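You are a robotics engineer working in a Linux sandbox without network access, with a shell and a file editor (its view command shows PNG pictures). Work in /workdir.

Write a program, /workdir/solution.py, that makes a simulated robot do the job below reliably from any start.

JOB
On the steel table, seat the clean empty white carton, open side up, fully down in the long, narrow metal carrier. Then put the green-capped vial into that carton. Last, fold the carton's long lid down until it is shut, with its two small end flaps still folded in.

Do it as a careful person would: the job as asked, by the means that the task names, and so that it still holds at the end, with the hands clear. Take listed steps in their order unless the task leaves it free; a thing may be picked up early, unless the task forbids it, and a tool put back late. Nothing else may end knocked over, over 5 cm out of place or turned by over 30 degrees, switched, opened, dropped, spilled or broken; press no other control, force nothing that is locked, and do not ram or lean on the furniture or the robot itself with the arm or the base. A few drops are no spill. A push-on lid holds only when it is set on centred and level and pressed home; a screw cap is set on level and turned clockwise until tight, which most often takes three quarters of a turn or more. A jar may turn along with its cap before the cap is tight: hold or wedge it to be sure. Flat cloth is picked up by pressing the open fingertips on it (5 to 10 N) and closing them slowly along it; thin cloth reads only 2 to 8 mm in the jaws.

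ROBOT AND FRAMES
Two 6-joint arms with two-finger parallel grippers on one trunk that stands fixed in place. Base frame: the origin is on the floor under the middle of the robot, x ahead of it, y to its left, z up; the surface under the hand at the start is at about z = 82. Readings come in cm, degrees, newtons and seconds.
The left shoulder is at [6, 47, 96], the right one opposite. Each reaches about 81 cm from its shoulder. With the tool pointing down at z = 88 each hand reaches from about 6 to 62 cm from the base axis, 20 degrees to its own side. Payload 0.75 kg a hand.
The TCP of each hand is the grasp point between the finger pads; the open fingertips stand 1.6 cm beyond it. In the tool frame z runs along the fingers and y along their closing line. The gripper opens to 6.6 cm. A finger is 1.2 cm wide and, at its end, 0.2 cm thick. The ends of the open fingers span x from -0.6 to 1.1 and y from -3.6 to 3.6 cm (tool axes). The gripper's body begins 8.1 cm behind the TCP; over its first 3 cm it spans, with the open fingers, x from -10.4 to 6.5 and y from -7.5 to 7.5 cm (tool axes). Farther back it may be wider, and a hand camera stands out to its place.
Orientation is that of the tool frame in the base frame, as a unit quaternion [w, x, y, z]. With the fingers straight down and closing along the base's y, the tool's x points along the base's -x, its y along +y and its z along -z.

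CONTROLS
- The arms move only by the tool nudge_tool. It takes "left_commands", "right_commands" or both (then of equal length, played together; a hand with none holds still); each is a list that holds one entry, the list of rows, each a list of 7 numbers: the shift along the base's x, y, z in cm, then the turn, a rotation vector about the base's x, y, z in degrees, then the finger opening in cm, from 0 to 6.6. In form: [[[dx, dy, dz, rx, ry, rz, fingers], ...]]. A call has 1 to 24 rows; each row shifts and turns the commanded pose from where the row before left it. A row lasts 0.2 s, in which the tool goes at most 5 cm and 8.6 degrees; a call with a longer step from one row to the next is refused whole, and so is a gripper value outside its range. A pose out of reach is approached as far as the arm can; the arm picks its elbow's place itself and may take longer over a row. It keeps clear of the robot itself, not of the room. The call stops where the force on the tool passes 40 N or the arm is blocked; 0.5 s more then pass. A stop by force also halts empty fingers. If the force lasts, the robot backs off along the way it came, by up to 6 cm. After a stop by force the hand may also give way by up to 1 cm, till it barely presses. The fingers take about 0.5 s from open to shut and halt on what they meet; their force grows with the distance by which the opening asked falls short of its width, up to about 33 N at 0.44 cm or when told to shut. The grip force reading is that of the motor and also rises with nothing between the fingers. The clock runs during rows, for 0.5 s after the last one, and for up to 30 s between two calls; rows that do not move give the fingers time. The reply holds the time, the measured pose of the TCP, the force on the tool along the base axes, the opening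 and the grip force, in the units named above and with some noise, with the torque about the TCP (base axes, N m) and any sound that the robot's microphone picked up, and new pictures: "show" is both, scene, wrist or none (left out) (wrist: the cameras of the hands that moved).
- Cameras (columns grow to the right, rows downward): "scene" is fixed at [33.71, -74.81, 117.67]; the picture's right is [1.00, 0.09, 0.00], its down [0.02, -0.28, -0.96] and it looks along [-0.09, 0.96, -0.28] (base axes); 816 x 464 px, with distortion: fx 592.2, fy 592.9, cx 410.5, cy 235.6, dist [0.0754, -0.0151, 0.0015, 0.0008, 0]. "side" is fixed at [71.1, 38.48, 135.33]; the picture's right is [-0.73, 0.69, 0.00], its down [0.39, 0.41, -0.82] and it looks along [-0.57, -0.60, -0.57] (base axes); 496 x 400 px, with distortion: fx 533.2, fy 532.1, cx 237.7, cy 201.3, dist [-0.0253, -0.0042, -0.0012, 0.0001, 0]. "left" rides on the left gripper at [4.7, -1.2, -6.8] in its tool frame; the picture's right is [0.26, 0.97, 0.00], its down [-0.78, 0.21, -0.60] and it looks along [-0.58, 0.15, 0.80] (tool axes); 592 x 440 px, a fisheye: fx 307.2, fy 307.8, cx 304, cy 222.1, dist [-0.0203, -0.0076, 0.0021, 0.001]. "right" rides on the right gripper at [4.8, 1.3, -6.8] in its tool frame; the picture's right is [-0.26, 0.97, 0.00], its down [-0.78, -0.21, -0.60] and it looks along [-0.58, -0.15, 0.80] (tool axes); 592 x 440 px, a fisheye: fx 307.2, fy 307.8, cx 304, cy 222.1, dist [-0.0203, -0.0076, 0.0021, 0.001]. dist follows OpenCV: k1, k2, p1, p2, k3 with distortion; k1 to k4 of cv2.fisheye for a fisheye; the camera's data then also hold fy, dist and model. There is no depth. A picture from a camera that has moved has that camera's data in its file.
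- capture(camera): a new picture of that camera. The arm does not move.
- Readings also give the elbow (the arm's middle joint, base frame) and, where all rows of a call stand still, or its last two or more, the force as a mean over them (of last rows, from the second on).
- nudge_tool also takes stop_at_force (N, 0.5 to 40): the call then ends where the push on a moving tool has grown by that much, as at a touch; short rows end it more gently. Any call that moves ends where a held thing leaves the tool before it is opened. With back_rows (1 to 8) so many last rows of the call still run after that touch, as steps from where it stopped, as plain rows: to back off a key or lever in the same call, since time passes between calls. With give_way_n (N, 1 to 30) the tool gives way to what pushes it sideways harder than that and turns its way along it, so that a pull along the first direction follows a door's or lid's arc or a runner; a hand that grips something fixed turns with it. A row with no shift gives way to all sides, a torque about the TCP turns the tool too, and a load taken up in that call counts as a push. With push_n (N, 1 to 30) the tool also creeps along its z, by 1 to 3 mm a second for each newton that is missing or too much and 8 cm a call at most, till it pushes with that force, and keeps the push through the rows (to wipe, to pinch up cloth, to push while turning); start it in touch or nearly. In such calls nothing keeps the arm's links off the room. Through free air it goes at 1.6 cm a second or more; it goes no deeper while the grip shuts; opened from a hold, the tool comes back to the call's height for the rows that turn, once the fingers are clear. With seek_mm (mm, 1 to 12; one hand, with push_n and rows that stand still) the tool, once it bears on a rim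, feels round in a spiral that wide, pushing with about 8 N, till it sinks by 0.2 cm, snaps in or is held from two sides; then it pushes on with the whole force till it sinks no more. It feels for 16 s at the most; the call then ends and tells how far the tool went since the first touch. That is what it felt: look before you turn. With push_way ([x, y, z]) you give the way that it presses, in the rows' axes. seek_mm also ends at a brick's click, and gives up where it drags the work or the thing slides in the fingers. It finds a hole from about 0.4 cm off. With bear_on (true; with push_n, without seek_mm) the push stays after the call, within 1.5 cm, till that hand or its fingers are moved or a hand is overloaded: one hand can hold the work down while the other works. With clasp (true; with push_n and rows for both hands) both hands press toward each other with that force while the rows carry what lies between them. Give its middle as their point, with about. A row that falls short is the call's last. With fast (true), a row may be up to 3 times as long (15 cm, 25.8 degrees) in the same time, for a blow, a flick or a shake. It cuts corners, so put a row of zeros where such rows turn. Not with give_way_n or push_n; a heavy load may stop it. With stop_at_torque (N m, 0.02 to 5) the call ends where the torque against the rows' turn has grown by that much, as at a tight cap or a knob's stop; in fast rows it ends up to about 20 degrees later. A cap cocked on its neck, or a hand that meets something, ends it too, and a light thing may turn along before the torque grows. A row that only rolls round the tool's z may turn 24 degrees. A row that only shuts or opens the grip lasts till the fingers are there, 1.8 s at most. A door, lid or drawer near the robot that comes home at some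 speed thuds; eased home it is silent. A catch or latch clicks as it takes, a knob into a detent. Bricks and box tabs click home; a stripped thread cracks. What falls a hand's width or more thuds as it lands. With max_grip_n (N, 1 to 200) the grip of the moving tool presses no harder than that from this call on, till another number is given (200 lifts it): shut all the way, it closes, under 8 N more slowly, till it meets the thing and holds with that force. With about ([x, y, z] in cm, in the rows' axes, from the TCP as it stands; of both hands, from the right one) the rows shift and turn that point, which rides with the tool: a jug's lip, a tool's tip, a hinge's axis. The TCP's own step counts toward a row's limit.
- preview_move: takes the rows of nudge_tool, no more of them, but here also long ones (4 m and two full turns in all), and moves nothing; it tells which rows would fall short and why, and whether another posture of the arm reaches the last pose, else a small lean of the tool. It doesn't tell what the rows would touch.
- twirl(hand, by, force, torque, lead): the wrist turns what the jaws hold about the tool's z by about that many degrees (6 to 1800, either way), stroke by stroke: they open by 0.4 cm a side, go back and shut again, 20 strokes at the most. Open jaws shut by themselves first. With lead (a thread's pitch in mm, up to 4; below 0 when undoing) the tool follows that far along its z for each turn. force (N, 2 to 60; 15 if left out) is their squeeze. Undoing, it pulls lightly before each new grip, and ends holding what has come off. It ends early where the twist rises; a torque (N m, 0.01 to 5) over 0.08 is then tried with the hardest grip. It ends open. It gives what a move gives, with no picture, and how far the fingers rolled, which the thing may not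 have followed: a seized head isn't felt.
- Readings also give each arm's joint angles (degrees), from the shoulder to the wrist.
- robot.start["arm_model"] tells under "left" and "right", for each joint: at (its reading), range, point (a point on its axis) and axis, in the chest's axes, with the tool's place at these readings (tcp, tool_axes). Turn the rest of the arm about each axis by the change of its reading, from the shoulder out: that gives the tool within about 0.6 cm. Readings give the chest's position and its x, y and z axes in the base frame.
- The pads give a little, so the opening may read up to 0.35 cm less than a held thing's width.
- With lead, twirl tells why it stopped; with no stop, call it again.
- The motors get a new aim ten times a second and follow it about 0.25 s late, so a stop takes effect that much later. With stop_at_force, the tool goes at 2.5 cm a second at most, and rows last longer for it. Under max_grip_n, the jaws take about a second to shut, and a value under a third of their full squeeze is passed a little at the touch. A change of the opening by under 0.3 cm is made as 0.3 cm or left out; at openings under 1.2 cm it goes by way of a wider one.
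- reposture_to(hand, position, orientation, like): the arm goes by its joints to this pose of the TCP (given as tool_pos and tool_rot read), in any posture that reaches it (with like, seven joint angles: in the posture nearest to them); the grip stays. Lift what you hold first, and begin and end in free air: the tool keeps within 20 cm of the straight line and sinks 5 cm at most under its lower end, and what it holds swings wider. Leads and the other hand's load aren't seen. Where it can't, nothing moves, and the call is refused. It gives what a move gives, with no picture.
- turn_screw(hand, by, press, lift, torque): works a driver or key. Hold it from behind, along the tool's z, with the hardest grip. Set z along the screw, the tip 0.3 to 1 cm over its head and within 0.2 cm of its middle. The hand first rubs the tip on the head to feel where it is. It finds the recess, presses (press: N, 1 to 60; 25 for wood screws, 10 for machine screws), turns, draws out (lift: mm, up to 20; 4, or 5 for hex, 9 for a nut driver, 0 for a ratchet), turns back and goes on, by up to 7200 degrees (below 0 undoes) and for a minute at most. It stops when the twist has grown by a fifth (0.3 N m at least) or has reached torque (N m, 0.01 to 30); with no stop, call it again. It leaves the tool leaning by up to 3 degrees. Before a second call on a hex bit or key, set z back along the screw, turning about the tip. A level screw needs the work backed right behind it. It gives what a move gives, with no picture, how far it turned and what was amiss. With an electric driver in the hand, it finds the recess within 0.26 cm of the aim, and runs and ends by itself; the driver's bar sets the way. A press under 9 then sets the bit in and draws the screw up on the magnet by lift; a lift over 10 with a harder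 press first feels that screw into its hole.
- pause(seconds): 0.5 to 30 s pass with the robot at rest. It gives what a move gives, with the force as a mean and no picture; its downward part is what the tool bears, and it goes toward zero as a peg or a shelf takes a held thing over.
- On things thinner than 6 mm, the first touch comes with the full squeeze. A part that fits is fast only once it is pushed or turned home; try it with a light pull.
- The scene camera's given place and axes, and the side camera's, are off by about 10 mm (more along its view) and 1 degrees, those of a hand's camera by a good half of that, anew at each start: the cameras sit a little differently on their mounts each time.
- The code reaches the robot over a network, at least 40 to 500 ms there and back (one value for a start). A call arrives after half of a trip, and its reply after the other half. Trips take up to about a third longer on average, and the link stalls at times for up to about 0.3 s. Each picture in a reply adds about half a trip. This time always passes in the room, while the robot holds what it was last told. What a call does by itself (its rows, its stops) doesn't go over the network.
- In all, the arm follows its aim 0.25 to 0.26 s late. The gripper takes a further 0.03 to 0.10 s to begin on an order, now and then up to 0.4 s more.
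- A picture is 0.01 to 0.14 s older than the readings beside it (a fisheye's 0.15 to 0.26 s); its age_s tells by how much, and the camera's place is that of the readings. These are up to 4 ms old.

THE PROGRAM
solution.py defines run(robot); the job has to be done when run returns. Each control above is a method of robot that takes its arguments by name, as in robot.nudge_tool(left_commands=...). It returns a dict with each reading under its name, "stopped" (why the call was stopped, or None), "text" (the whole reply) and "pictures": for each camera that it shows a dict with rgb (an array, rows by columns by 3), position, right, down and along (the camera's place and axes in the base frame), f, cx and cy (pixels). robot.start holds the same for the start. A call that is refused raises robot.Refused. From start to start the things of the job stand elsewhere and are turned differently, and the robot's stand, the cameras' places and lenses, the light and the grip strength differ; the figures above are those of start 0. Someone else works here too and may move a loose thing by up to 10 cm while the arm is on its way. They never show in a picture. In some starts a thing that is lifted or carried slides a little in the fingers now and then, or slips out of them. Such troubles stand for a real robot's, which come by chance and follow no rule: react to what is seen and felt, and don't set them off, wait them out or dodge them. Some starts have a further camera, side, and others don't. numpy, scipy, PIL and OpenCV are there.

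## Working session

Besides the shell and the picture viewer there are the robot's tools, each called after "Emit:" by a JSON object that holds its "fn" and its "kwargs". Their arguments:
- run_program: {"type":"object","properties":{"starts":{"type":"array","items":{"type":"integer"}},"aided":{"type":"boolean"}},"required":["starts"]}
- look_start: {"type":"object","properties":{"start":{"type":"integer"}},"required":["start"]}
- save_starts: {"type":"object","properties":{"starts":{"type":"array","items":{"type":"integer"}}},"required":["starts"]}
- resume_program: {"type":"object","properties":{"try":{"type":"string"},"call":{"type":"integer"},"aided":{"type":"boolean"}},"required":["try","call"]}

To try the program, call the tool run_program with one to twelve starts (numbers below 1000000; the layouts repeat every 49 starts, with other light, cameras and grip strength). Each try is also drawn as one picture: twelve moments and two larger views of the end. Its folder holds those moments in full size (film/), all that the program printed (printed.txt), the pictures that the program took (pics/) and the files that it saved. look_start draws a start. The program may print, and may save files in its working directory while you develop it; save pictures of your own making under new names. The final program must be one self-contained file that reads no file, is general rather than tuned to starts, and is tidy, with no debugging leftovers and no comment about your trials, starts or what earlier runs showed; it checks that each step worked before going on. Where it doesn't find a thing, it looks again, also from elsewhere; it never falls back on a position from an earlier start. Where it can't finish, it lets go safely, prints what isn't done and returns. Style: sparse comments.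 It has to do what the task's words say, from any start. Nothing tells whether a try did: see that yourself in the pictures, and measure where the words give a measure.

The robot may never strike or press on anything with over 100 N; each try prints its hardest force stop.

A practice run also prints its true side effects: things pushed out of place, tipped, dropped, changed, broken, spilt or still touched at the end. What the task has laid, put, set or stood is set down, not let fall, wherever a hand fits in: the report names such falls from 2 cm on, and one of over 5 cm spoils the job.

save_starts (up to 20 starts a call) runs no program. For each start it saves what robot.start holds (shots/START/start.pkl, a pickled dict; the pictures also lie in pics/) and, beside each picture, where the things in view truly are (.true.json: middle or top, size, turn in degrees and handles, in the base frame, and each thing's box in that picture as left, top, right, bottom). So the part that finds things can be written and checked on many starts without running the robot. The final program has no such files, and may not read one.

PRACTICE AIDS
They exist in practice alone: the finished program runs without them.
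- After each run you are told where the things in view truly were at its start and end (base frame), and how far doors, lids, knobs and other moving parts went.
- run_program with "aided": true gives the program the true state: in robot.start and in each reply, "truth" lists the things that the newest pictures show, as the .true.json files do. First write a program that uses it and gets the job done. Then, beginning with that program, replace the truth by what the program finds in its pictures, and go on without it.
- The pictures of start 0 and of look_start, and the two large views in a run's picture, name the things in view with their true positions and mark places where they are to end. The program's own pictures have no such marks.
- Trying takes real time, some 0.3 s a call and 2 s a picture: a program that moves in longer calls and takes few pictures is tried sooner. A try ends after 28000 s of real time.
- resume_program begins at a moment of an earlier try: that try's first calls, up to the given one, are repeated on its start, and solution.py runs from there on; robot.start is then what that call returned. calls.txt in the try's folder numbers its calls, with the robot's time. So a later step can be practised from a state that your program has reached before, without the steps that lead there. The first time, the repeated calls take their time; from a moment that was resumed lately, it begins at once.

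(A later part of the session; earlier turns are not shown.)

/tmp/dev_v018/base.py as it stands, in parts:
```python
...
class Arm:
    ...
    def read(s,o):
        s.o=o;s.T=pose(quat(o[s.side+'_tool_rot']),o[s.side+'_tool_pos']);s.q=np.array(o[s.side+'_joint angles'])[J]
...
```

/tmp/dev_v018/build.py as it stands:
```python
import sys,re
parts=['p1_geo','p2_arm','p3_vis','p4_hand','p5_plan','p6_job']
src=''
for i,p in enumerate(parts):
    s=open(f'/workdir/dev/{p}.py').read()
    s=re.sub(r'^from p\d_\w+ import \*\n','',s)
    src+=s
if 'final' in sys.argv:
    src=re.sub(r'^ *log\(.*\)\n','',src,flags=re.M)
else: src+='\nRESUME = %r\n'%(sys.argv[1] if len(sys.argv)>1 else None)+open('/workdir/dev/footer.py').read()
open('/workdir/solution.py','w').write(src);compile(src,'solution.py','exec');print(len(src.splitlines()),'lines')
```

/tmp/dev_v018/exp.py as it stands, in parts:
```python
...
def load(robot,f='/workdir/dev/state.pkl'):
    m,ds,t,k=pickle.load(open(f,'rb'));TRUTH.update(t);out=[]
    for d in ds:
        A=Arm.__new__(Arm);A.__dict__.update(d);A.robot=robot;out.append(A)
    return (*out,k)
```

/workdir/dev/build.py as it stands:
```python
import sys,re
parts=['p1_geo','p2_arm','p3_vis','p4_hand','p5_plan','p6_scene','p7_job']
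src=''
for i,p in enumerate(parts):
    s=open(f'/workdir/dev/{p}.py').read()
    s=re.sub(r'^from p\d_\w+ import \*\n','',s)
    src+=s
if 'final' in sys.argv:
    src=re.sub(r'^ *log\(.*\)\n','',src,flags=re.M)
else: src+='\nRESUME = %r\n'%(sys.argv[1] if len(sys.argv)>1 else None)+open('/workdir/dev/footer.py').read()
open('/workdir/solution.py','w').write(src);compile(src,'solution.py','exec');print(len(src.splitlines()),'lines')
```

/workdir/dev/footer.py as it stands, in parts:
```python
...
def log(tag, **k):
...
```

```bash
cd /workdir && cat dev/p7_job.py; cat dev/footer.py
```

```text
from p6_scene import *


# ---------------------------------------------------------------- the job

@dataclass
class Load:
    """A held thing; grip is the hand's pose in its frame."""
    name: str
    hand: Hand
    grip: np.ndarray
    source: np.ndarray

    @property
    def T(self):
        return self.hand.T @ inv(self.grip)

    @property
    def points(self):
        return CARTON_POINTS if self.name == "carton" else VIAL_POINTS


class Job(Scene):
    def __init__(self, robot):
        super().__init__(robot)
        self.load = None
        self.sure = self.loaded = self.put_in = False

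    def survey(self):
        self.locate("carrier")
        self.locate("carton")
        self.sure = True

    # -- holding things

    def around(self, name):
        return self.obstacles(*{"carton", "carrier", "vial"} - {name})

    def check_hold(self):
        """Looks at the held thing and notes how it lies in the hand by now; returns the view."""
        load, hand = self.load, self.load.hand
        view, held = hand.look(), hand.gap > 1.0
        if load.name == "carton":
            score, T = held_pose(view, self.shape("carton"), load.T)
            far, turn = apart(T, load.T)
            log("held", view=view, hand=hand, grip=load.grip, score=score, slip=np.r_[(inv(load.T) @ T)[1:3, 3], turn])
            held = score > 0.6 or hand.gap > 0.015
            if held and score < 0.45:
                raise Trouble("the carton hangs askew")
            if held and (far > 0.3 or turn > 3):
                load.grip = inv(T) @ hand.T
        else:
            log("heldvial", view=view, hand=hand, grip=load.grip)
        setattr(self, load.name, load.T if held else flattened(load.T))
        if not held:
            self.load = None
            raise Trouble("the %s isn't in the hand" % load.name)
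        return view

    def carry(self, target):
        """Lifts the held thing clear of all on the way and takes it level to over the target."""
        load, hand = self.load, self.load.hand
        points = apply(inv(load.grip), load.points)
        outline = np.concatenate([points, tool_points(0.0)])
        ends = [raised(T, TABLE + CARRY - apply(T, points)[:, 2].min()) for T in (hand.T, target @ load.grip)]
        more = max(0, 0.7 + max(lack(apply(T, outline), self.around(load.name), 1.2) for T in hand.level_path(*ends)))
        path = hand.level_path(*(raised(T, more) for T in ends))
        if hand.adrift:
            hand.move(path[0])
            hand.sync()
        hand.move(*path, step=1.5)

    def release(self, opening):
        hand, self.load = self.load.hand, None
        hand.jaws(opening)
        hand.move(raised(hand.T, 3), step=0.7)
        hand.withdraw()
        hand.opening = OPEN

    def set_down(self, target):
        load, hand = self.load, self.load.hand
        self.carry(target)
        self.check_hold()
        hand.move(raised(target @ load.grip, 1.5))
        hand.settle(raised(target @ load.grip, 1.5), 0.2, 2)
        hand.move(raised(target @ load.grip, -0.3), step=0.4)
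        setattr(self, load.name, target)
        self.release(hand.gap + 1.6)

    def put_back(self):
        """Sets the held thing down on the free place nearest to where it came from."""
        load = self.load
        with suppress(Trouble):
            self.check_hold()
        if self.load is None:
            return
        if load.name == "carton":
            self.carrier = next(iter(self.sightings(self.fixed_views(), CARRIER, TILES)), self.carrier)
        around, source = self.around(load.name), flattened(load.source)
        spots = list(self.free_spots(load.points, yaw_of(source) + np.arange(-60, 61, 30), around))
        if lack(apply(source, load.points), around, 0.5) <= 0:
            spots.append(source)
        places = [(sum(apart(T, source)) / 10, T) for T in spots]
        _, place = best_place(load.hand, Grip(0, load.grip), places, PINCH, around)
        if place is None:
            raise Trouble("there is no free place")
        self.set_down(place)

    def let_go(self):
        """Leaves both hands empty and clear of everything."""
        self.sure = False
        if self.load:
            with suppress(Trouble):
                self.put_back()
        if self.load:
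            load, hand = self.load, self.load.hand
            with suppress(Trouble):
                hand.glide(raised(hand.T, TABLE - apply(load.T, load.points)[:, 2].min()), step=0.4, stop_at_force=10)
            setattr(self, load.name, flattened(load.T))
            with suppress(Trouble):
                self.release(hand.gap + 1.6)
        for hand in self.hands:
            if not hand.parked:
                with suppress(Trouble):
                    hand.withdraw()
                hand.opening = OPEN

    # -- the carton

    def plan_carton(self):
        around, later = self.around("carton"), self.obstacles("carrier")
        seats = []
        for end in (0, 180):
            T = self.carrier @ pose(rz(end), PLATE * UP)
            places, obstacles = vial_places(T, False)[:24], later + [(T, CARTON_BOXES)]
            filling = min(grip.cost + best_place(self.hands[1], grip, places, VIAL_FREE, obstacles, 0.3, 1.5)[0]
                          for grip in vial_grips(False)[::3])
            seats.append((min(plan_fold(self.hands, T, later)[0], 30) + min(filling, 10), T))
        easiest = min(cost for cost, _ in seats)

        def at(places):
            return lambda hand, grip: best_place(hand, grip, places, PINCH, around)
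        return route(self.hands, carton_grips(), at([(0, self.carton)]), at([(cost - easiest, T) for cost, T in seats]),
                     lambda: (at([(0, T)]) for T in self.free_spots(CARTON_POINTS, range(0, 360, 20), around)))

    def pinch(self, hand, grip):
        """Takes the carton by its wall and lifts it."""
        self.sight(hand, (self.carton @ grip)[:3, :3], "carton")
        hand.opening = PINCH
        over = raised(self.carton @ grip, 3.2)
        hand.move(raised(over, 3), over)
        self.refine(hand.look(), "carton")
        G = self.carton @ grip
        hand.move(raised(G, 2.4), G, step=0.6)
        hand.settle(G, 0.15, 2)
        if apart(hand.T, G)[0] > 0.6:
            raise Trouble("the fingers didn't get into the carton")
        hand.jaws(0, max_grip_n=200)
        felt = inv(self.carton) @ hand.T
        self.load = Load("carton", hand, pose(grip[:3, :3], [grip[0, 3], *felt[1:3, 3]]), self.carton)
        hand.move(raised(hand.T, 3))
        self.check_hold()

    def insert(self, seat):
        """Lowers the near end past its wall, moves up to that wall and brings the far end down."""
        hand, near = self.load.hand, np.sign(self.load.grip[1, 0])

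        def at(shift, height, pitch):
            return seat @ pose(rx(-near * pitch), [0, near * shift, height]) @ self.load.grip
        hand.move(at(-0.6, (inv(seat) @ self.load.T)[2, 3], 0), at(-0.6, 5, 7))
        self.check_hold()
        hand.settle(at(-0.6, 5, 7), 0.15, 2)
        hand.move(at(-0.6, 3.2, 7), at(0.45, 3.2, 7), at(0.35, 2, 0), at(0.2, 0.7, 0), step=0.4)
        hand.settle(at(0.15, 0.7, 0), 0.1, 2)
        hand.move(at(0.15, -0.35, 0), step=0.3)
        log("inserted", hand=hand, err=(inv(seat) @ self.load.T)[:3, 3])
        self.check_hold()
        if (inv(seat) @ self.load.T)[2, 3] > 1.0 or tilt_of(self.load.T) > 8:
            raise Trouble("the carton caught on the carrier")

    def seat_carton(self):
        if self.lid < 95:
            raise Trouble("the carton's lid is in the way")
        leg, direct = self.plan_carton()
        log("leg", leg=leg, direct=direct)
        hand = self.use(leg.hand)
        if not direct:
            self.pinch(hand, leg.grip)
            self.set_down(leg.target)
            return self.locate("carton")
        end, R = inv(self.carrier) @ leg.target, (leg.target @ leg.grip)[:3, :3]
        self.sight(hand, R, "carrier")
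        if not self.in_carrier():
            over = raised(self.carrier @ end @ leg.grip, 4.5)
            over = raised(over, max(0, 1.2 + lack(apply(over, tool_points(OPEN)), self.around("carrier"), 1.5)))
            hand.move(raised(over, 1.5), over)
            self.refine(hand.look(), "carrier", 1.5)
        carrier, trued = self.carrier, (hand.skew, hand.offset)
        self.pinch(hand, leg.grip)
        self.carrier, (hand.skew, hand.offset) = carrier, trued
        self.carry(carrier @ end @ pose(p=[3.5, 4 * np.sign(leg.grip[1, 0]), 0]))
        self.refine(self.check_hold(), "carrier", 2.0)
        log("hover", d=(inv(carrier) @ self.carrier)[:3, 3])
        if apart(self.carrier, carrier)[0] < 0.8:
            self.carrier = carrier
        self.insert(self.carrier @ end)
        self.carton = self.carrier @ end
        self.release(1.6)
        self.sight(hand, R, "carton")

    # -- the vial

    def plan_vial(self):
        around, places = self.around("vial"), vial_places(self.carton, self.lying)

        def at(T):
            turns = [(0, T @ pose(rz(turn))) for turn in range(0, 360, 180 if self.lying else 15)]
            return lambda hand, grip: best_place(hand, grip, turns, VIAL_OPEN, around)
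        return route(self.hands, vial_grips(self.lying), at(self.vial),
                     lambda hand, grip: best_place(hand, grip, places, VIAL_FREE, around, 0.3, 1.5),
                     lambda: (at(T) for T in self.free_spots(VIAL_POINTS, range(0, 180, 30 if self.lying else 180), around)))

    def grasp_vial(self, hand, grip):
        hand.opening, lying = VIAL_OPEN, self.lying
        for height in (5.5, 3.2):
            G = self.vial @ grip
            back = shifted(G, height * (UP - G[:3, 2]) / 2)
            if height > 4:
                hand.travel(raised(back, TABLE + CLEAR + TIP - back[2, 3]))
            hand.move(back)
            if not self.see_vial(hand, hand.look(), 4) or self.lying != lying:
                raise Trouble("the vial is no longer where it was")
        G = self.vial @ grip
        hand.move(shifted(G, -2.2 * G[:3, 2]), G, step=0.6)
        hand.settle(G, 0.15, 2)
        hand.jaws(0, max_grip_n=12)
        hand.send([], 2)
        if not 1.1 < hand.gap < 1.9:
            hand.jaws(VIAL_OPEN)
            raise Trouble("the vial was missed")
        self.load = Load("vial", hand, grip, self.vial)
        hand.move(raised(hand.T, 3))

    def vial_is_in(self):
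        """Looks for the vial, and tells whether it is in the carton."""
        try:
            view = self.locate_vial()
        except Trouble:
            if self.put_in:
                print("The vial was let go inside the carton and isn't to be seen anywhere else.")
                return True
            raise
        if lack(apply(self.vial, VIAL_POINTS), self.obstacles("carton"), 1.5) <= 0:
            return False
        self.refine(view, "carton", 3.0)
        return holds_vial(view, self.carton)

    def load_vial(self):
        self.loaded = self.vial_is_in()
        if self.loaded:
            return
        if self.lid < 95:
            raise Trouble("the carton's lid is in the way")
        leg, direct = self.plan_vial()
        log("leg", leg=leg, direct=direct)
        hand, self.vial, self.put_in = self.use(leg.hand), leg.source, False
        if not direct:
            self.grasp_vial(hand, leg.grip)
            return self.set_down(leg.target)
        place = inv(self.carton) @ leg.target
        self.sight(hand, (leg.target @ leg.grip)[:3, :3], "carton")
        if self.seat_error() > SEATED:
            return
        trued = hand.skew, hand.offset
        self.grasp_vial(hand, leg.grip)
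        hand.skew, hand.offset = trued
        self.carry(self.carton @ place)
        self.refine(self.check_hold(), "carton", 1.2)
        G = self.carton @ place @ leg.grip
        over = raised(G, 4.75 - place[2, 3])
        hand.move(over)
        hand.settle(over, 0.1, 3)
        hand.move(G, step=0.5)
        log("lowered", hand=hand, err=(inv(self.carton @ place) @ self.load.T)[:3, 3])
        if apart(hand.T, G)[0] > 1.0:
            raise Trouble("the vial caught on the carton")
        self.vial, self.put_in = flattened(self.load.T), hand.gap > 1.0
        self.release(VIAL_FREE)
        view = self.sight(hand, G[:3, :3], "carton")
        self.loaded = holds_vial(view, self.carton)

    # -- the lid

    def squeeze(self, hand, R, along, middle):
        """Stands the lid up between the fingers, so that nothing shoves the carton, and centres the carton."""
        def at(x, z):
            return self.carton @ tip_at(R, [x, along, z])
        astride = max(1.8, HINGE[0] + LID_WIDTH * lid_way(self.lid)[0] - 2.45)
        hand.move(at(astride, 8.5), at(astride, 4.7), at(0.9, 4.7), at(0.9, 3.0), step=0.7)
        for gap in (5.9, 5.3, 4.7):
            hand.opening = gap
            hand.move(at(gap / 2 - 2.3 + middle * (5.9 - gap) / 1.2, 3.0), step=0.25)
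        hand.settle(at(middle, 3.0), 0.08, 3)
        hand.jaws(4.1)
        log("squeezed", middle=middle, at=apply(inv(self.carton) @ hand.T, TIP_MIDDLE))
        hand.jaws(5.2)
        self.carton = self.carton @ pose(p=[middle, 0, 0])
        hand.move(at(0.3, 8.8))

    def push_lid(self, hand, R, along):
        def at(angle, off=0.0):
            return self.carton @ lid_push(R, along, angle, off)
        angle, hand.opening = min(105, self.lid + 15), 0.0
        start = at(angle, 0.7)
        hand.move(raised(start, max(1.8, hand.T[2, 3] - start[2, 3])))
        hand.move(start)
        hand.move(*map(at, range(angle, 14, -10)), step=0.4)
        hand.move(at(10), at(0), at(0, -0.4), step=0.1)
        self.lid = 0
        hand.move(raised(hand.T, 3))

    def fold_lid(self):
        _, hand, R, along = plan_fold(self.hands, self.carton, self.obstacles("carrier"))
        if hand is None:
            raise Trouble("the lid is out of reach")
        self.sight(hand, self.carton[:3, :3] @ R, "carton")
        error, middle = self.seat_error(), (inv(self.carton) @ self.carrier)[0, 3]
        if error > SEATED:
            return
        hand.move(self.carton @ tip_at(R, [1.8, along, 8.5]))
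        self.refine(hand.look(), "carton")
        if self.lid > 100 or error > CENTRED:
            self.squeeze(hand, R, along, middle)
        if self.lid > 0:
            self.push_lid(hand, R, along)
        hand.withdraw()
        self.sight(hand, self.carton[:3, :3] @ R, "carton")
        log("shut", lid=self.lid, error=self.seat_error())

    # -- the order of things

    def undone(self):
        """The steps that are left, each with what it is for."""
        steps = [(not self.sure, self.survey, "finding the carton and the carrier"),
                 (self.seat_error() > SEATED, self.seat_carton, "seating the carton in the carrier"),
                 (not self.loaded, self.load_vial, "putting the vial into the carton"),
                 (self.lid > 0, self.fold_lid, "shutting the lid"),
                 (self.seat_error() > CENTRED, self.fold_lid, "centring the carton")]
        return [(step, purpose) for left, step, purpose in steps if left]


def run(robot):
    job = Job(robot)
    with suppress(Trouble):
        job.get_ready()
    for _ in range(20):
        if not job.undone():
            break
        step, purpose = job.undone()[0]
        try:
            step()
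        except (Trouble, robot.Refused) as trouble:
            print("Trouble in %s: %s." % (purpose, trouble))
            job.let_go()
    for hand in job.hands:
        with suppress(Trouble):
            hand.park()
    left = [purpose for _, purpose in job.undone()]
    print("Not done: %s." % ", ".join(left) if left else "The carton is seated, holds the vial and is shut.")


# ---- development only
import os, pickle, sys, time
np.set_printoptions(precision=2, suppress=True, linewidth=200)
TRUTH, RECORDS, STATE = {}, [], {}
_print, LOG = print, open("log.txt", "w")


def print(*a):
    _print(*a, file=LOG, flush=True)
    if not str(a[0]).lstrip().startswith("#"): _print(*a)



def note(reply):
    for t in reply.get("truth", []) or []:
        old = dict(TRUTH)
        if t["name"] == "carton carrier" and "top" in t: TRUTH["K"] = on_table(*t["top"][:2], t["yaw"])
        if t["name"] == "empty carton" and "centre" in t:
            TRUTH["C"] = pose(rz(t["yaw"]), np.array(t["centre"]) - [0, 0, 2.05]); TRUTH["ct"] = t["tilt"]
        if t["name"] == "green-capped vial": TRUTH["V"] = np.array(t["centre"]); TRUTH["vt"] = t["tilt"]; TRUTH["vraw"] = t
        if t["name"] == "flip-off cap" and "V" in TRUTH and norm(t["centre"] - TRUTH["V"]) < 3: TRUTH["cap"] = np.array(t["centre"])
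        if t["name"] == "carton lid" and "C" in TRUTH and norm(np.array(t["pivot"]) - apply(TRUTH["C"], HINGE)) < 2: TRUTH["lid"] = t["now"]


class Spy:
    def __init__(self, robot):
        self._r = robot; self.n = 0; note(robot.start)

    def __getattr__(self, name):
        f = getattr(self._r, name)
        if name in ("start", "Refused"): return f
        def call(**k):
            self.n += 1; t0 = time.time(); o = f(**k); note(o); STATE["wait"] = STATE.get("wait", 0) + time.time() - t0
            if o.get("stopped"): print("STOP %d" % self.n, o["stopped"], [(h.side, h.q.round(), h.T[:3, 3].round(1)) for h in STATE["job"].hands if not h.parked])
            if "sound" in o.get("text", "") or "heard" in o.get("text", ""): print("  #%d" % self.n, [l for l in o["text"].splitlines() if "sound" in l or "heard" in l])
            STATE["t"] = o.get("t", STATE.get("t")); return o
        return call


def log(tag, **k):
    line = "#%d %s" % (STATE["spy"].n, tag); rec = dict(tag=tag, truth=dict(TRUTH), n=STATE["spy"].n)
    for key, v in k.items():
        if key == "view": rec["view"] = {a: b for a, b in v.__dict__.items() if a in ("rgb", "T", "f", "centre", "k", "fisheye")}
        elif key == "hand": rec["hand"] = dict(side=v.side, T=v.T, mount=v.mount, gap=v.gap); line += " gap %.2f" % v.gap
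        elif key == "shape": rec["shape"] = "K" if v is CARRIER else "C"; line += " " + rec["shape"]
        elif key == "leg": line += " %s c%.1f t%d" % (v.hand.side, v.cost, round(np.degrees(np.arccos(-v.grip[2, 2]))))
        else:
            rec[key] = v
            if key == "T": line += " %s y%d t%.1f" % (v[:3, 3].round(1), yaw_of(v), tilt_of(v))
            elif np.ndim(v) < 2: line += " %s=%s" % (key, np.round(v, 2) if v is not None and not isinstance(v, (str, bool)) else v)
    if "view" in k:
        for h in STATE["job"].hands:
            if apart(h.T @ h.mount, k["view"].T)[0] < 0.5: rec["hand"] = dict(side=h.side, T=h.T, mount=h.mount, gap=h.gap)
    if "C" in TRUTH and "K" in TRUTH:
        rel = inv(TRUTH["K"]) @ TRUTH["C"]
        line += " || C%s y%d t%d" % (TRUTH["C"][:3, 3].round(1), yaw_of(TRUTH["C"]), TRUTH["ct"])
        if norm(rel[:2, 3]) < 3: line += " rel%s %d" % (rel[:3, 3].round(2), wrap(yaw_of(rel), 180))
        line += " K%s" % TRUTH["K"][:2, 3].round(1)
        if "V" in TRUTH: line += " V%s t%d" % (TRUTH["V"].round(1), TRUTH["vt"])
        line += " lid%s" % TRUTH.get("lid")
    print(line); RECORDS.append(rec)


_run, _init = run, Job.__init__
def _spied(self, robot):
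    STATE["job"] = self
    if not RESUME: return _init(self, robot)
    d, hs, t = pickle.load(open(RESUME, "rb")); TRUTH.update(t); self.__dict__.update(d); self.robot = robot; self.hands = []; self.first_views = self.start_views = None
    for x in hs:
        h = Hand.__new__(Hand); h.__dict__.update(x); h.robot = robot; h.chain = Chain.__new__(Chain); h.chain.__dict__.update(x["chain"]); self.hands.append(h)
    Job.get_ready = lambda self: None
Job.__init__ = _spied


def _saving(f):
    def g(self, *a, **k):
        d = {n: v for n, v in self.__dict__.items() if n not in ("robot", "hands", "first_views", "start_views")}
        hs = [{n: (v.__dict__ if n == "chain" else v) for n, v in h.__dict__.items() if n != "robot"} for h in self.hands]
        pickle.dump((d, hs, TRUTH), open("state_%d.pkl" % STATE["spy"].n, "wb")); print("#%d STEP %s" % (STATE["spy"].n, f.__name__))
        return f(self, *a, **k)
    return g
for _n in ("survey", "seat_carton", "load_vial", "fold_lid"): setattr(Job, _n, _saving(getattr(Job, _n)))


def run(robot):
    STATE["spy"] = Spy(robot); t = time.time()
    try: _run(STATE["spy"])
    finally:
        if "C" in TRUTH and "K" in TRUTH: print("final rel", (inv(TRUTH["K"]) @ TRUTH["C"])[:3, 3], "lid", TRUTH.get("lid"), "vial tilt", TRUTH.get("vt"))
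        pickle.dump(RECORDS, open("records.pkl", "wb")); pass
```

```bash
cd /workdir && python dev/build.py final && grep -n "log(" solution.py | head; grep -n "open(" solution.py; cat dev/lg.sh; cat dev/t8.py; cat dev/rec.py dev/dbg.py dev/data.py; ls runs | tail -30
```

```text
#!/bin/bash
# lg.sh run [from] [to]
sed -e 's/ \+/ /g; s/\[ /[/g; s/ \]/]/g' /workdir/runs/$1/log.txt | grep -v lids | sed -n "${2:-1},${3:-200}p" | python3 -c "
import sys,re
last=None
for l in sys.stdin:
    a,_,b=l.rstrip().partition(' || ')
    parts=re.split(r' (?=K\[|V\[|lid)',b) if b else []
    new=[p for p in parts if last is None or p not in last]
    if b: last=parts
    print(a+(' || '+' '.join(new) if new else ''))
"
from dbg import *
import p7_job
from p7_job import *
from t7 import R
st=pickle.load(open('/workdir/shots/0/start.pkl','rb'));r=R();r.start=st
J=Job(r)
def tilt(g): return round(np.degrees(np.arccos(-g[2,2])))
def el(leg): return [round(leg.hand.solve(T@leg.grip)[2]) for T in(leg.source,leg.target)]
for s in range(int(sys.argv[1]),49,int(sys.argv[2])):
    l=layout(s);t=time.time()
    J.carton=on_table(*l['C']);J.carrier=on_table(*l['K']);J.vial=on_table(*l['V']);J.filled=[on_table(l['V'][0]+22,l['V'][1]+36.3,-86)]
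    line=f'{s:2}'
    try:
        for i in range(3):
            leg,d=J.plan_carton();J.carton=leg.target
            line+=f' C:{leg.hand.side[0]} t{tilt(leg.grip)} e{el(leg)} c{leg.cost:.1f}'+('' if d else f' via{leg.target[:2,3].round()}')
            if d: break
        for i in range(3):
            leg,d=J.plan_vial();J.vial=leg.target
            line+=f' V:{leg.hand.side[0]} t{tilt(leg.grip)} e{el(leg)} c{leg.cost:.1f}'+(f' drop{leg.target[2,3]-82.6:.1f}' if d else f' via{leg.target[:2,3].round()}')
            if d: break
        c,h,Rr,a=plan_fold(J.hands,J.carton,J.obstacles(CARRIER_BOXES))
        line+=f' L:{h.side[0]} t{tilt(Rr)} h{round(yaw_of(Rr@DOWN))} a{a} c{c:.1f}'
    except Trouble as e: line+=str(e)
    print(line,f'{time.time()-t:.0f}s',flush=True)
from dbg import *
from p7_job import *
def view_of(r):
    d=r['view'];pic=dict(rgb=d['rgb'],f=d['f'][0],fy=d['f'][1],cx=d['centre'][0],cy=d['centre'][1],dist=list(d['k'][:5]),model='fisheye' if d['fisheye'] else '')
    v=View(pic,d['T'])
    if 'hand' in r:
        h=r['hand'];v.block([apply(inv(h['mount']),c) for c in finger_clumps(h['gap'])])
    return v
def recs(run,*tags):
    return [r for r in pickle.load(open(glob.glob(f'/workdir/runs/{run}/records.pkl')[0],'rb')) if 'view' in r and (not tags or r['tag'] in tags)]
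def sheet(ims,cols,name='/workdir/view/a.png'):
    h,w=ims[0].shape[:2]
    ims=[cv2.resize(i,(w,h)) for i in ims]+[np.zeros_like(ims[0])]*(-len(ims)%cols)
    cv2.imwrite(name,np.vstack([np.hstack(ims[i:i+cols]) for i in range(0,len(ims),cols)]))
import sys,glob,pickle,time; sys.path.insert(0,'/workdir/dev')
import numpy as np,cv2
from mont import mont
from lay import layout
np.set_printoptions(precision=2,suppress=True,linewidth=200)
def draw(v,items,z=2,box=None,others=()):
    im=cv2.resize(v.rgb[...,::-1],None,fx=z,fy=z,interpolation=cv2.INTER_CUBIC);allp=[]
    for i,(M,T) in enumerate(items):
        P,uv,n,ln=v.project(M,T);ok=v.visible(M,T,uv,[o for j,o in enumerate(items) if j!=i]);allp+=list(uv[ok])
        for p in uv[ok]: cv2.circle(im,tuple(int(c) for c in ((p+.5)*z-.5)*8),int(8*max(1,z/3)),[(0,0,255),(255,0,255),(0,255,0)][i%3],-1,cv2.LINE_AA,3)
    if box:
        c=(np.min(allp,0)+np.max(allp,0))/2*z if allp else v.centre*z;im=cv2.getRectSubPix(im,box,tuple(map(float,c)))
    return im
import sys,glob; sys.path.insert(0,'/workdir/dev')
from vis import *
from mont import mont
from lay import layout
g,X,D=pickle.load(open('/workdir/dev/fing2.pkl','rb'))
MOUNT={(d[0],d[1]):d[2]@pose(rot(x[:3]),x[3:]) for d,x in zip(D,X)}
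def views():
    for f in sorted(glob.glob('runs/007_*/log.pkl')):
        st,L=pickle.load(open(f,'rb'));s=int(f.split('start')[1].split('/')[0]);lay=layout(s)
        for o in L:
            if 'tag' in o:
                sd=o['side'];v=View(o['pictures'][sd],pose(quat(o[sd+'_tool_rot']),o[sd+'_tool_pos']),MOUNT[f,sd],o[sd+'_opening'])
                v.s=s;v.side=sd;v.tag=o['tag'];v.q=np.array(o[sd+'_joint angles'])[J];v.kin=Kin(st,sd);v.qc=o['qc']
                v.true={k:pose(rz(lay[k][2]),[*lay[k][:2],82]) for k in 'CK'};v.vial=lay['V']
                yield v
008_start24
009_start3
010_start3
011_start3
012_start3
013_start3
014_start3
015_start3
016_start3
017_start0
017_start3
018_start1
018_start12
018_start18
018_start2
018_start7
018_start8
019_start10
019_start11
019_start4
019_start5
019_start6
019_start9
020_start10
020_start18
020_start19
020_start28
020_start31
020_start32
021_start19Traceback (most recent call last):
  File "/workdir/dev/build.py", line 11, in <module>
    open('/workdir/solution.py','w').write(src);compile(src,'solution.py','exec');print(len(src.splitlines()),'lines')
                                                ~~~~~~~^^^^^^^^^^^^^^^^^^^^^^^^^^
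  File "solution.py", line 1310
    setattr(self, load.name, load.T if held else flattened(load.T))
    ^^^^^^^
IndentationError: expected an indented block after 'else' statement on line 1309
```

Emit:
{"fn": "run_program", "kwargs": {"starts": [101]}}

```text
start 101: the program crashed; ended at 0 s after 0 calls; force stops 0; side effects: none; picture: runs/022_start101/film.png
truly, at the start (base frame, cm): empty carton middle [37.2, 13.8, 84.0], turned -115.0 degrees; carton carrier top [37.2, -3.7, 82.4], turned -131.0 degrees; green-capped vial middle [39.4, -18.8, 83.7], turned -90.0 degrees; empty carton top [37.2, 13.8, 82.2], turned -115.0 degrees; carton lid middle [35.9, 11.0, 87.6], turned to 130.3 degrees (shut 0.0, open 165.0); front dust flap middle [33.1, 15.6, 86.1], turned to -0.0 degrees (shut 0.0, open 150.0); carton carrier middle [37.2, -3.7, 83.8], turned -131.0 degrees; rear dust flap middle [41.3, 11.9, 86.1], turned to -0.0 degrees (shut 0.0, open 150.0); flip-off cap middle [39.4, -18.8, 85.6], turned -90.0 degrees; front dust flap middle [55.0, 17.0, 87.3], turned to 112.0 degrees (shut 0.0, open 150.0); packed vial middle [57.0, 18.0, 84.1], turned 153.0 degrees; packed vial middle [57.2, 16.3, 84.1], turned -75.0 degrees; packed vial middle [59.1, 18.2, 84.1], turned 81.0 degrees; carton lid middle [61.6, 14.5, 87.7], turned to 125.0 degrees (shut 0.0, open 165.0); packed vial middle [59.3, 16.5, 84.1], turned -37.0 degrees; packed vial middle [61.3, 18.3, 84.1], turned 39.0 degrees
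truly, at the end (base frame, cm): empty carton middle [37.2, 13.8, 84.0], turned -115.0 degrees; carton carrier top [37.2, -3.7, 82.4], turned -131.0 degrees; green-capped vial middle [39.4, -18.8, 83.7], turned -90.0 degrees; empty carton top [37.2, 13.8, 82.2], turned -115.0 degrees; carton lid middle [35.9, 11.0, 87.6], turned to 130.3 degrees (shut 0.0, open 165.0); front dust flap middle [33.1, 15.6, 86.1], turned to -0.0 degrees (shut 0.0, open 150.0); carton carrier middle [37.2, -3.7, 83.8], turned -131.0 degrees; rear dust flap middle [41.3, 11.9, 86.1], turned to -0.0 degrees (shut 0.0, open 150.0); flip-off cap middle [39.4, -18.8, 85.6], turned -90.0 degrees; front dust flap middle [55.0, 17.0, 87.3], turned to 112.0 degrees (shut 0.0, open 150.0); packed vial middle [57.0, 18.0, 84.1], turned 153.0 degrees; packed vial middle [57.2, 16.3, 84.1], turned -75.0 degrees; packed vial middle [59.1, 18.2, 84.1], turned 81.0 degrees; carton lid middle [61.6, 14.5, 87.7], turned to 125.0 degrees (shut 0.0, open 165.0); packed vial middle [59.3, 16.5, 84.1], turned -37.0 degrees; packed vial middle [61.3, 18.3, 84.1], turned 39.0 degrees
truly, parts that move: carton lid turns from 0 (shut) to 165 (open) degrees: 130.3 at the start, 130.3 to 130.3 on the way, 130.3 at the end; front dust flap turns from 0 (shut) to 150 (open) degrees: -0 at the start, -0 to -0 on the way, -0 at the end; rear dust flap turns from 0 (shut) to 150 (open) degrees: -0 at the start, -0 to -0 on the way, -0 at the end; front dust flap turns from 0 (shut) to 150 (open) degrees: 112 at the start, 112 to 112 on the way, 112 at the end; carton lid turns from 0 (shut) to 165 (open) degrees: 125 at the start, 125 to 125 on the way, 125 at the end
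Traceback (most recent call last):
  File "solution.py", line 1310
    setattr(self, load.name, load.T if held else flattened(load.T))
    ^^^^^^^
IndentationError: expected an indented block after 'else' statement on line 1309
```

```bash
cd /workdir && python - <<'E'
import re
p='dev/p7_job.py';s=open(p).read()
s=s.replace('''        else:
            log("heldvial", view=view, hand=hand, grip=load.grip)
''','''        log("holding", view=view, hand=hand, grip=load.grip)
''')
open(p,'w').write(s)
E
python dev/build.py final && cat dev/lay.py dev/t7.py | head -50; head -c 1500 runs/020_start19/calls.txt; echo; tail -30 runs/020_start19/calls.txt | cut -c1-200; nproc
```

```text
1617 lines
import json,glob,numpy as np
def layout(s):
    T={}
    for f in glob.glob(f'/workdir/shots/{s}/pics/*.true.json'):
        for t in json.load(open(f))['things']:
            if t['name']=='carton carrier' and 'top' in t: T['K']=(*t['top'][:2],t['yaw'])
            if t['name']=='empty carton' and 'centre' in t: T['C']=(*t['centre'][:2],t['yaw'])
            if t['name']=='green-capped vial': T['V']=tuple(t['centre'][:2])
    return T
from dbg import *
from p4_hand import *
import json
class R: pass
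def views(s):
    st=pickle.load(open(f'/workdir/shots/{s}/start.pkl','rb'));r=R();r.start=st;out={}
    for n,p in st['pictures'].items():
        out[n]=Hand(r,n).view(p) if n in('left','right') else View(p)
    return out
if __name__=='__main__':
  for s in range(0,49,2):
    l=layout(s);V=np.array([*l['V'],85.6]);line=f'{s} '
    F=on_table(V[0]+22,V[1]+36.3,-86);C=on_table(*l['C'])
    for n,v in views(s).items():
        line+=f' | {n[:2]} F{int(is_filled(v,F))}C{int(is_filled(v,C))}'
        for p,r in green_caps(v):
            d=(85.6-v.T[2,3])/r[2];q=v.T[:3,3]+d*r;ratio=norm(p-v.T[:3,3])/d
            if norm(q-V)<5: line+=f' *{ratio:.2f}'
            elif .6<ratio<1.6 and 10<q[0]<75 and abs(q[1])<45: line+=f' FP{q[:2].round()}{ratio:.2f}'
    print(line)
1 1.1 s nudge_tool
2 2.2 s reposture_to
3 4.1 s nudge_tool
4 5.1 s nudge_tool
5 6.2 s nudge_tool
6 7.4 s reposture_to
7 10.4 s nudge_tool
8 11.4 s nudge_tool
9 22.1 s nudge_tool
10 25.6 s nudge_tool
11 26.7 s nudge_tool
12 27.8 s nudge_tool
13 28.1 s capture
14 29.8 s nudge_tool
15 34.3 s nudge_tool
16 35.4 s nudge_tool
17 36.4 s nudge_tool
18 36.8 s capture
19 38.7 s nudge_tool
20 43.6 s nudge_tool
21 45.0 s nudge_tool
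22 46.1 s nudge_tool
23 46.4 s capture
24 51.0 s nudge_tool
25 52.0 s nudge_tool
26 52.4 s capture
27 54.2 s nudge_tool
28 55.7 s nudge_tool
29 59.1 s nudge_tool
30 60.6 s nudge_tool
31 61.7 s nudge_tool
32 62.0 s capture
33 66.3 s nudge_tool
34 67.4 s nudge_tool
35 67.8 s capture
36 70.6 s nudge_tool
37 72.2 s nudge_tool
38 73.7 s nudge_tool
39 74.8 s nudge_tool
40 75.2 s capture
41 81.5 s nudge_tool
42 83.7 s nudge_tool
43 84.8 s nudge_tool
44 85.1 s capture
45 88.8 s nudge_tool
46 89.9 s nudge_tool
47 90.2 s capture
48 92.1 s nudge_tool
49 96.7 s nudge_tool
50 98.0 s nudge_tool
51 99.8 s nudge_tool
52 100.9 s nudge_tool
53 101.2 s capture
54 104.4 s nudge_tool
55 106.3 s nudge_tool
56 107.3 s nudge_tool
57 108.8 s nudge_tool
58 110.3 s nudge_tool
59 112.0 s nudge_tool
60 113.4 s nudge_tool
61 114.5 s nudge_tool
62 114.8 s capture
63 117.0 s nudge_tool
64 120.4 s nudge_tool
65 121.5 s nudge_tool
66 122.6 s nudge_tool
67 125.4 s nudge_tool
68 126.5 s nudge_tool
69 127.6 s nudge_tool
70 127.9 s capture
71 129.6 s nudge_tool
72 132.4 s nudge_tool
73 133.6 s nud
241 410.3 s nudge_tool
242 411.3 s nudge_tool
243 411.6 s capture
244 413.3 s nudge_tool
245 416.9 s nudge_tool
246 417.9 s nudge_tool
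247 419.0 s nudge_tool
248 422.1 s nudge_tool
249 423.1 s nudge_tool
250 424.2 s nudge_tool
251 424.5 s capture
252 426.3 s nudge_tool
253 429.4 s nudge_tool
254 430.5 s nudge_tool
255 431.6 s nudge_tool
256 435.1 s nudge_tool
257 436.8 s nudge_tool
258 437.9 s nudge_tool
259 438.2 s capture
260 439.9 s nudge_tool
261 443.4 s nudge_tool
262 444.5 s nudge_tool
263 445.6 s nudge_tool
264 448.6 s nudge_tool
265 449.7 s nudge_tool
266 450.7 s nudge_tool
267 451.1 s capture
268 452.8 s nudge_tool
269 455.9 s nudge_tool
270 456.9 s nudge_tool
2
```

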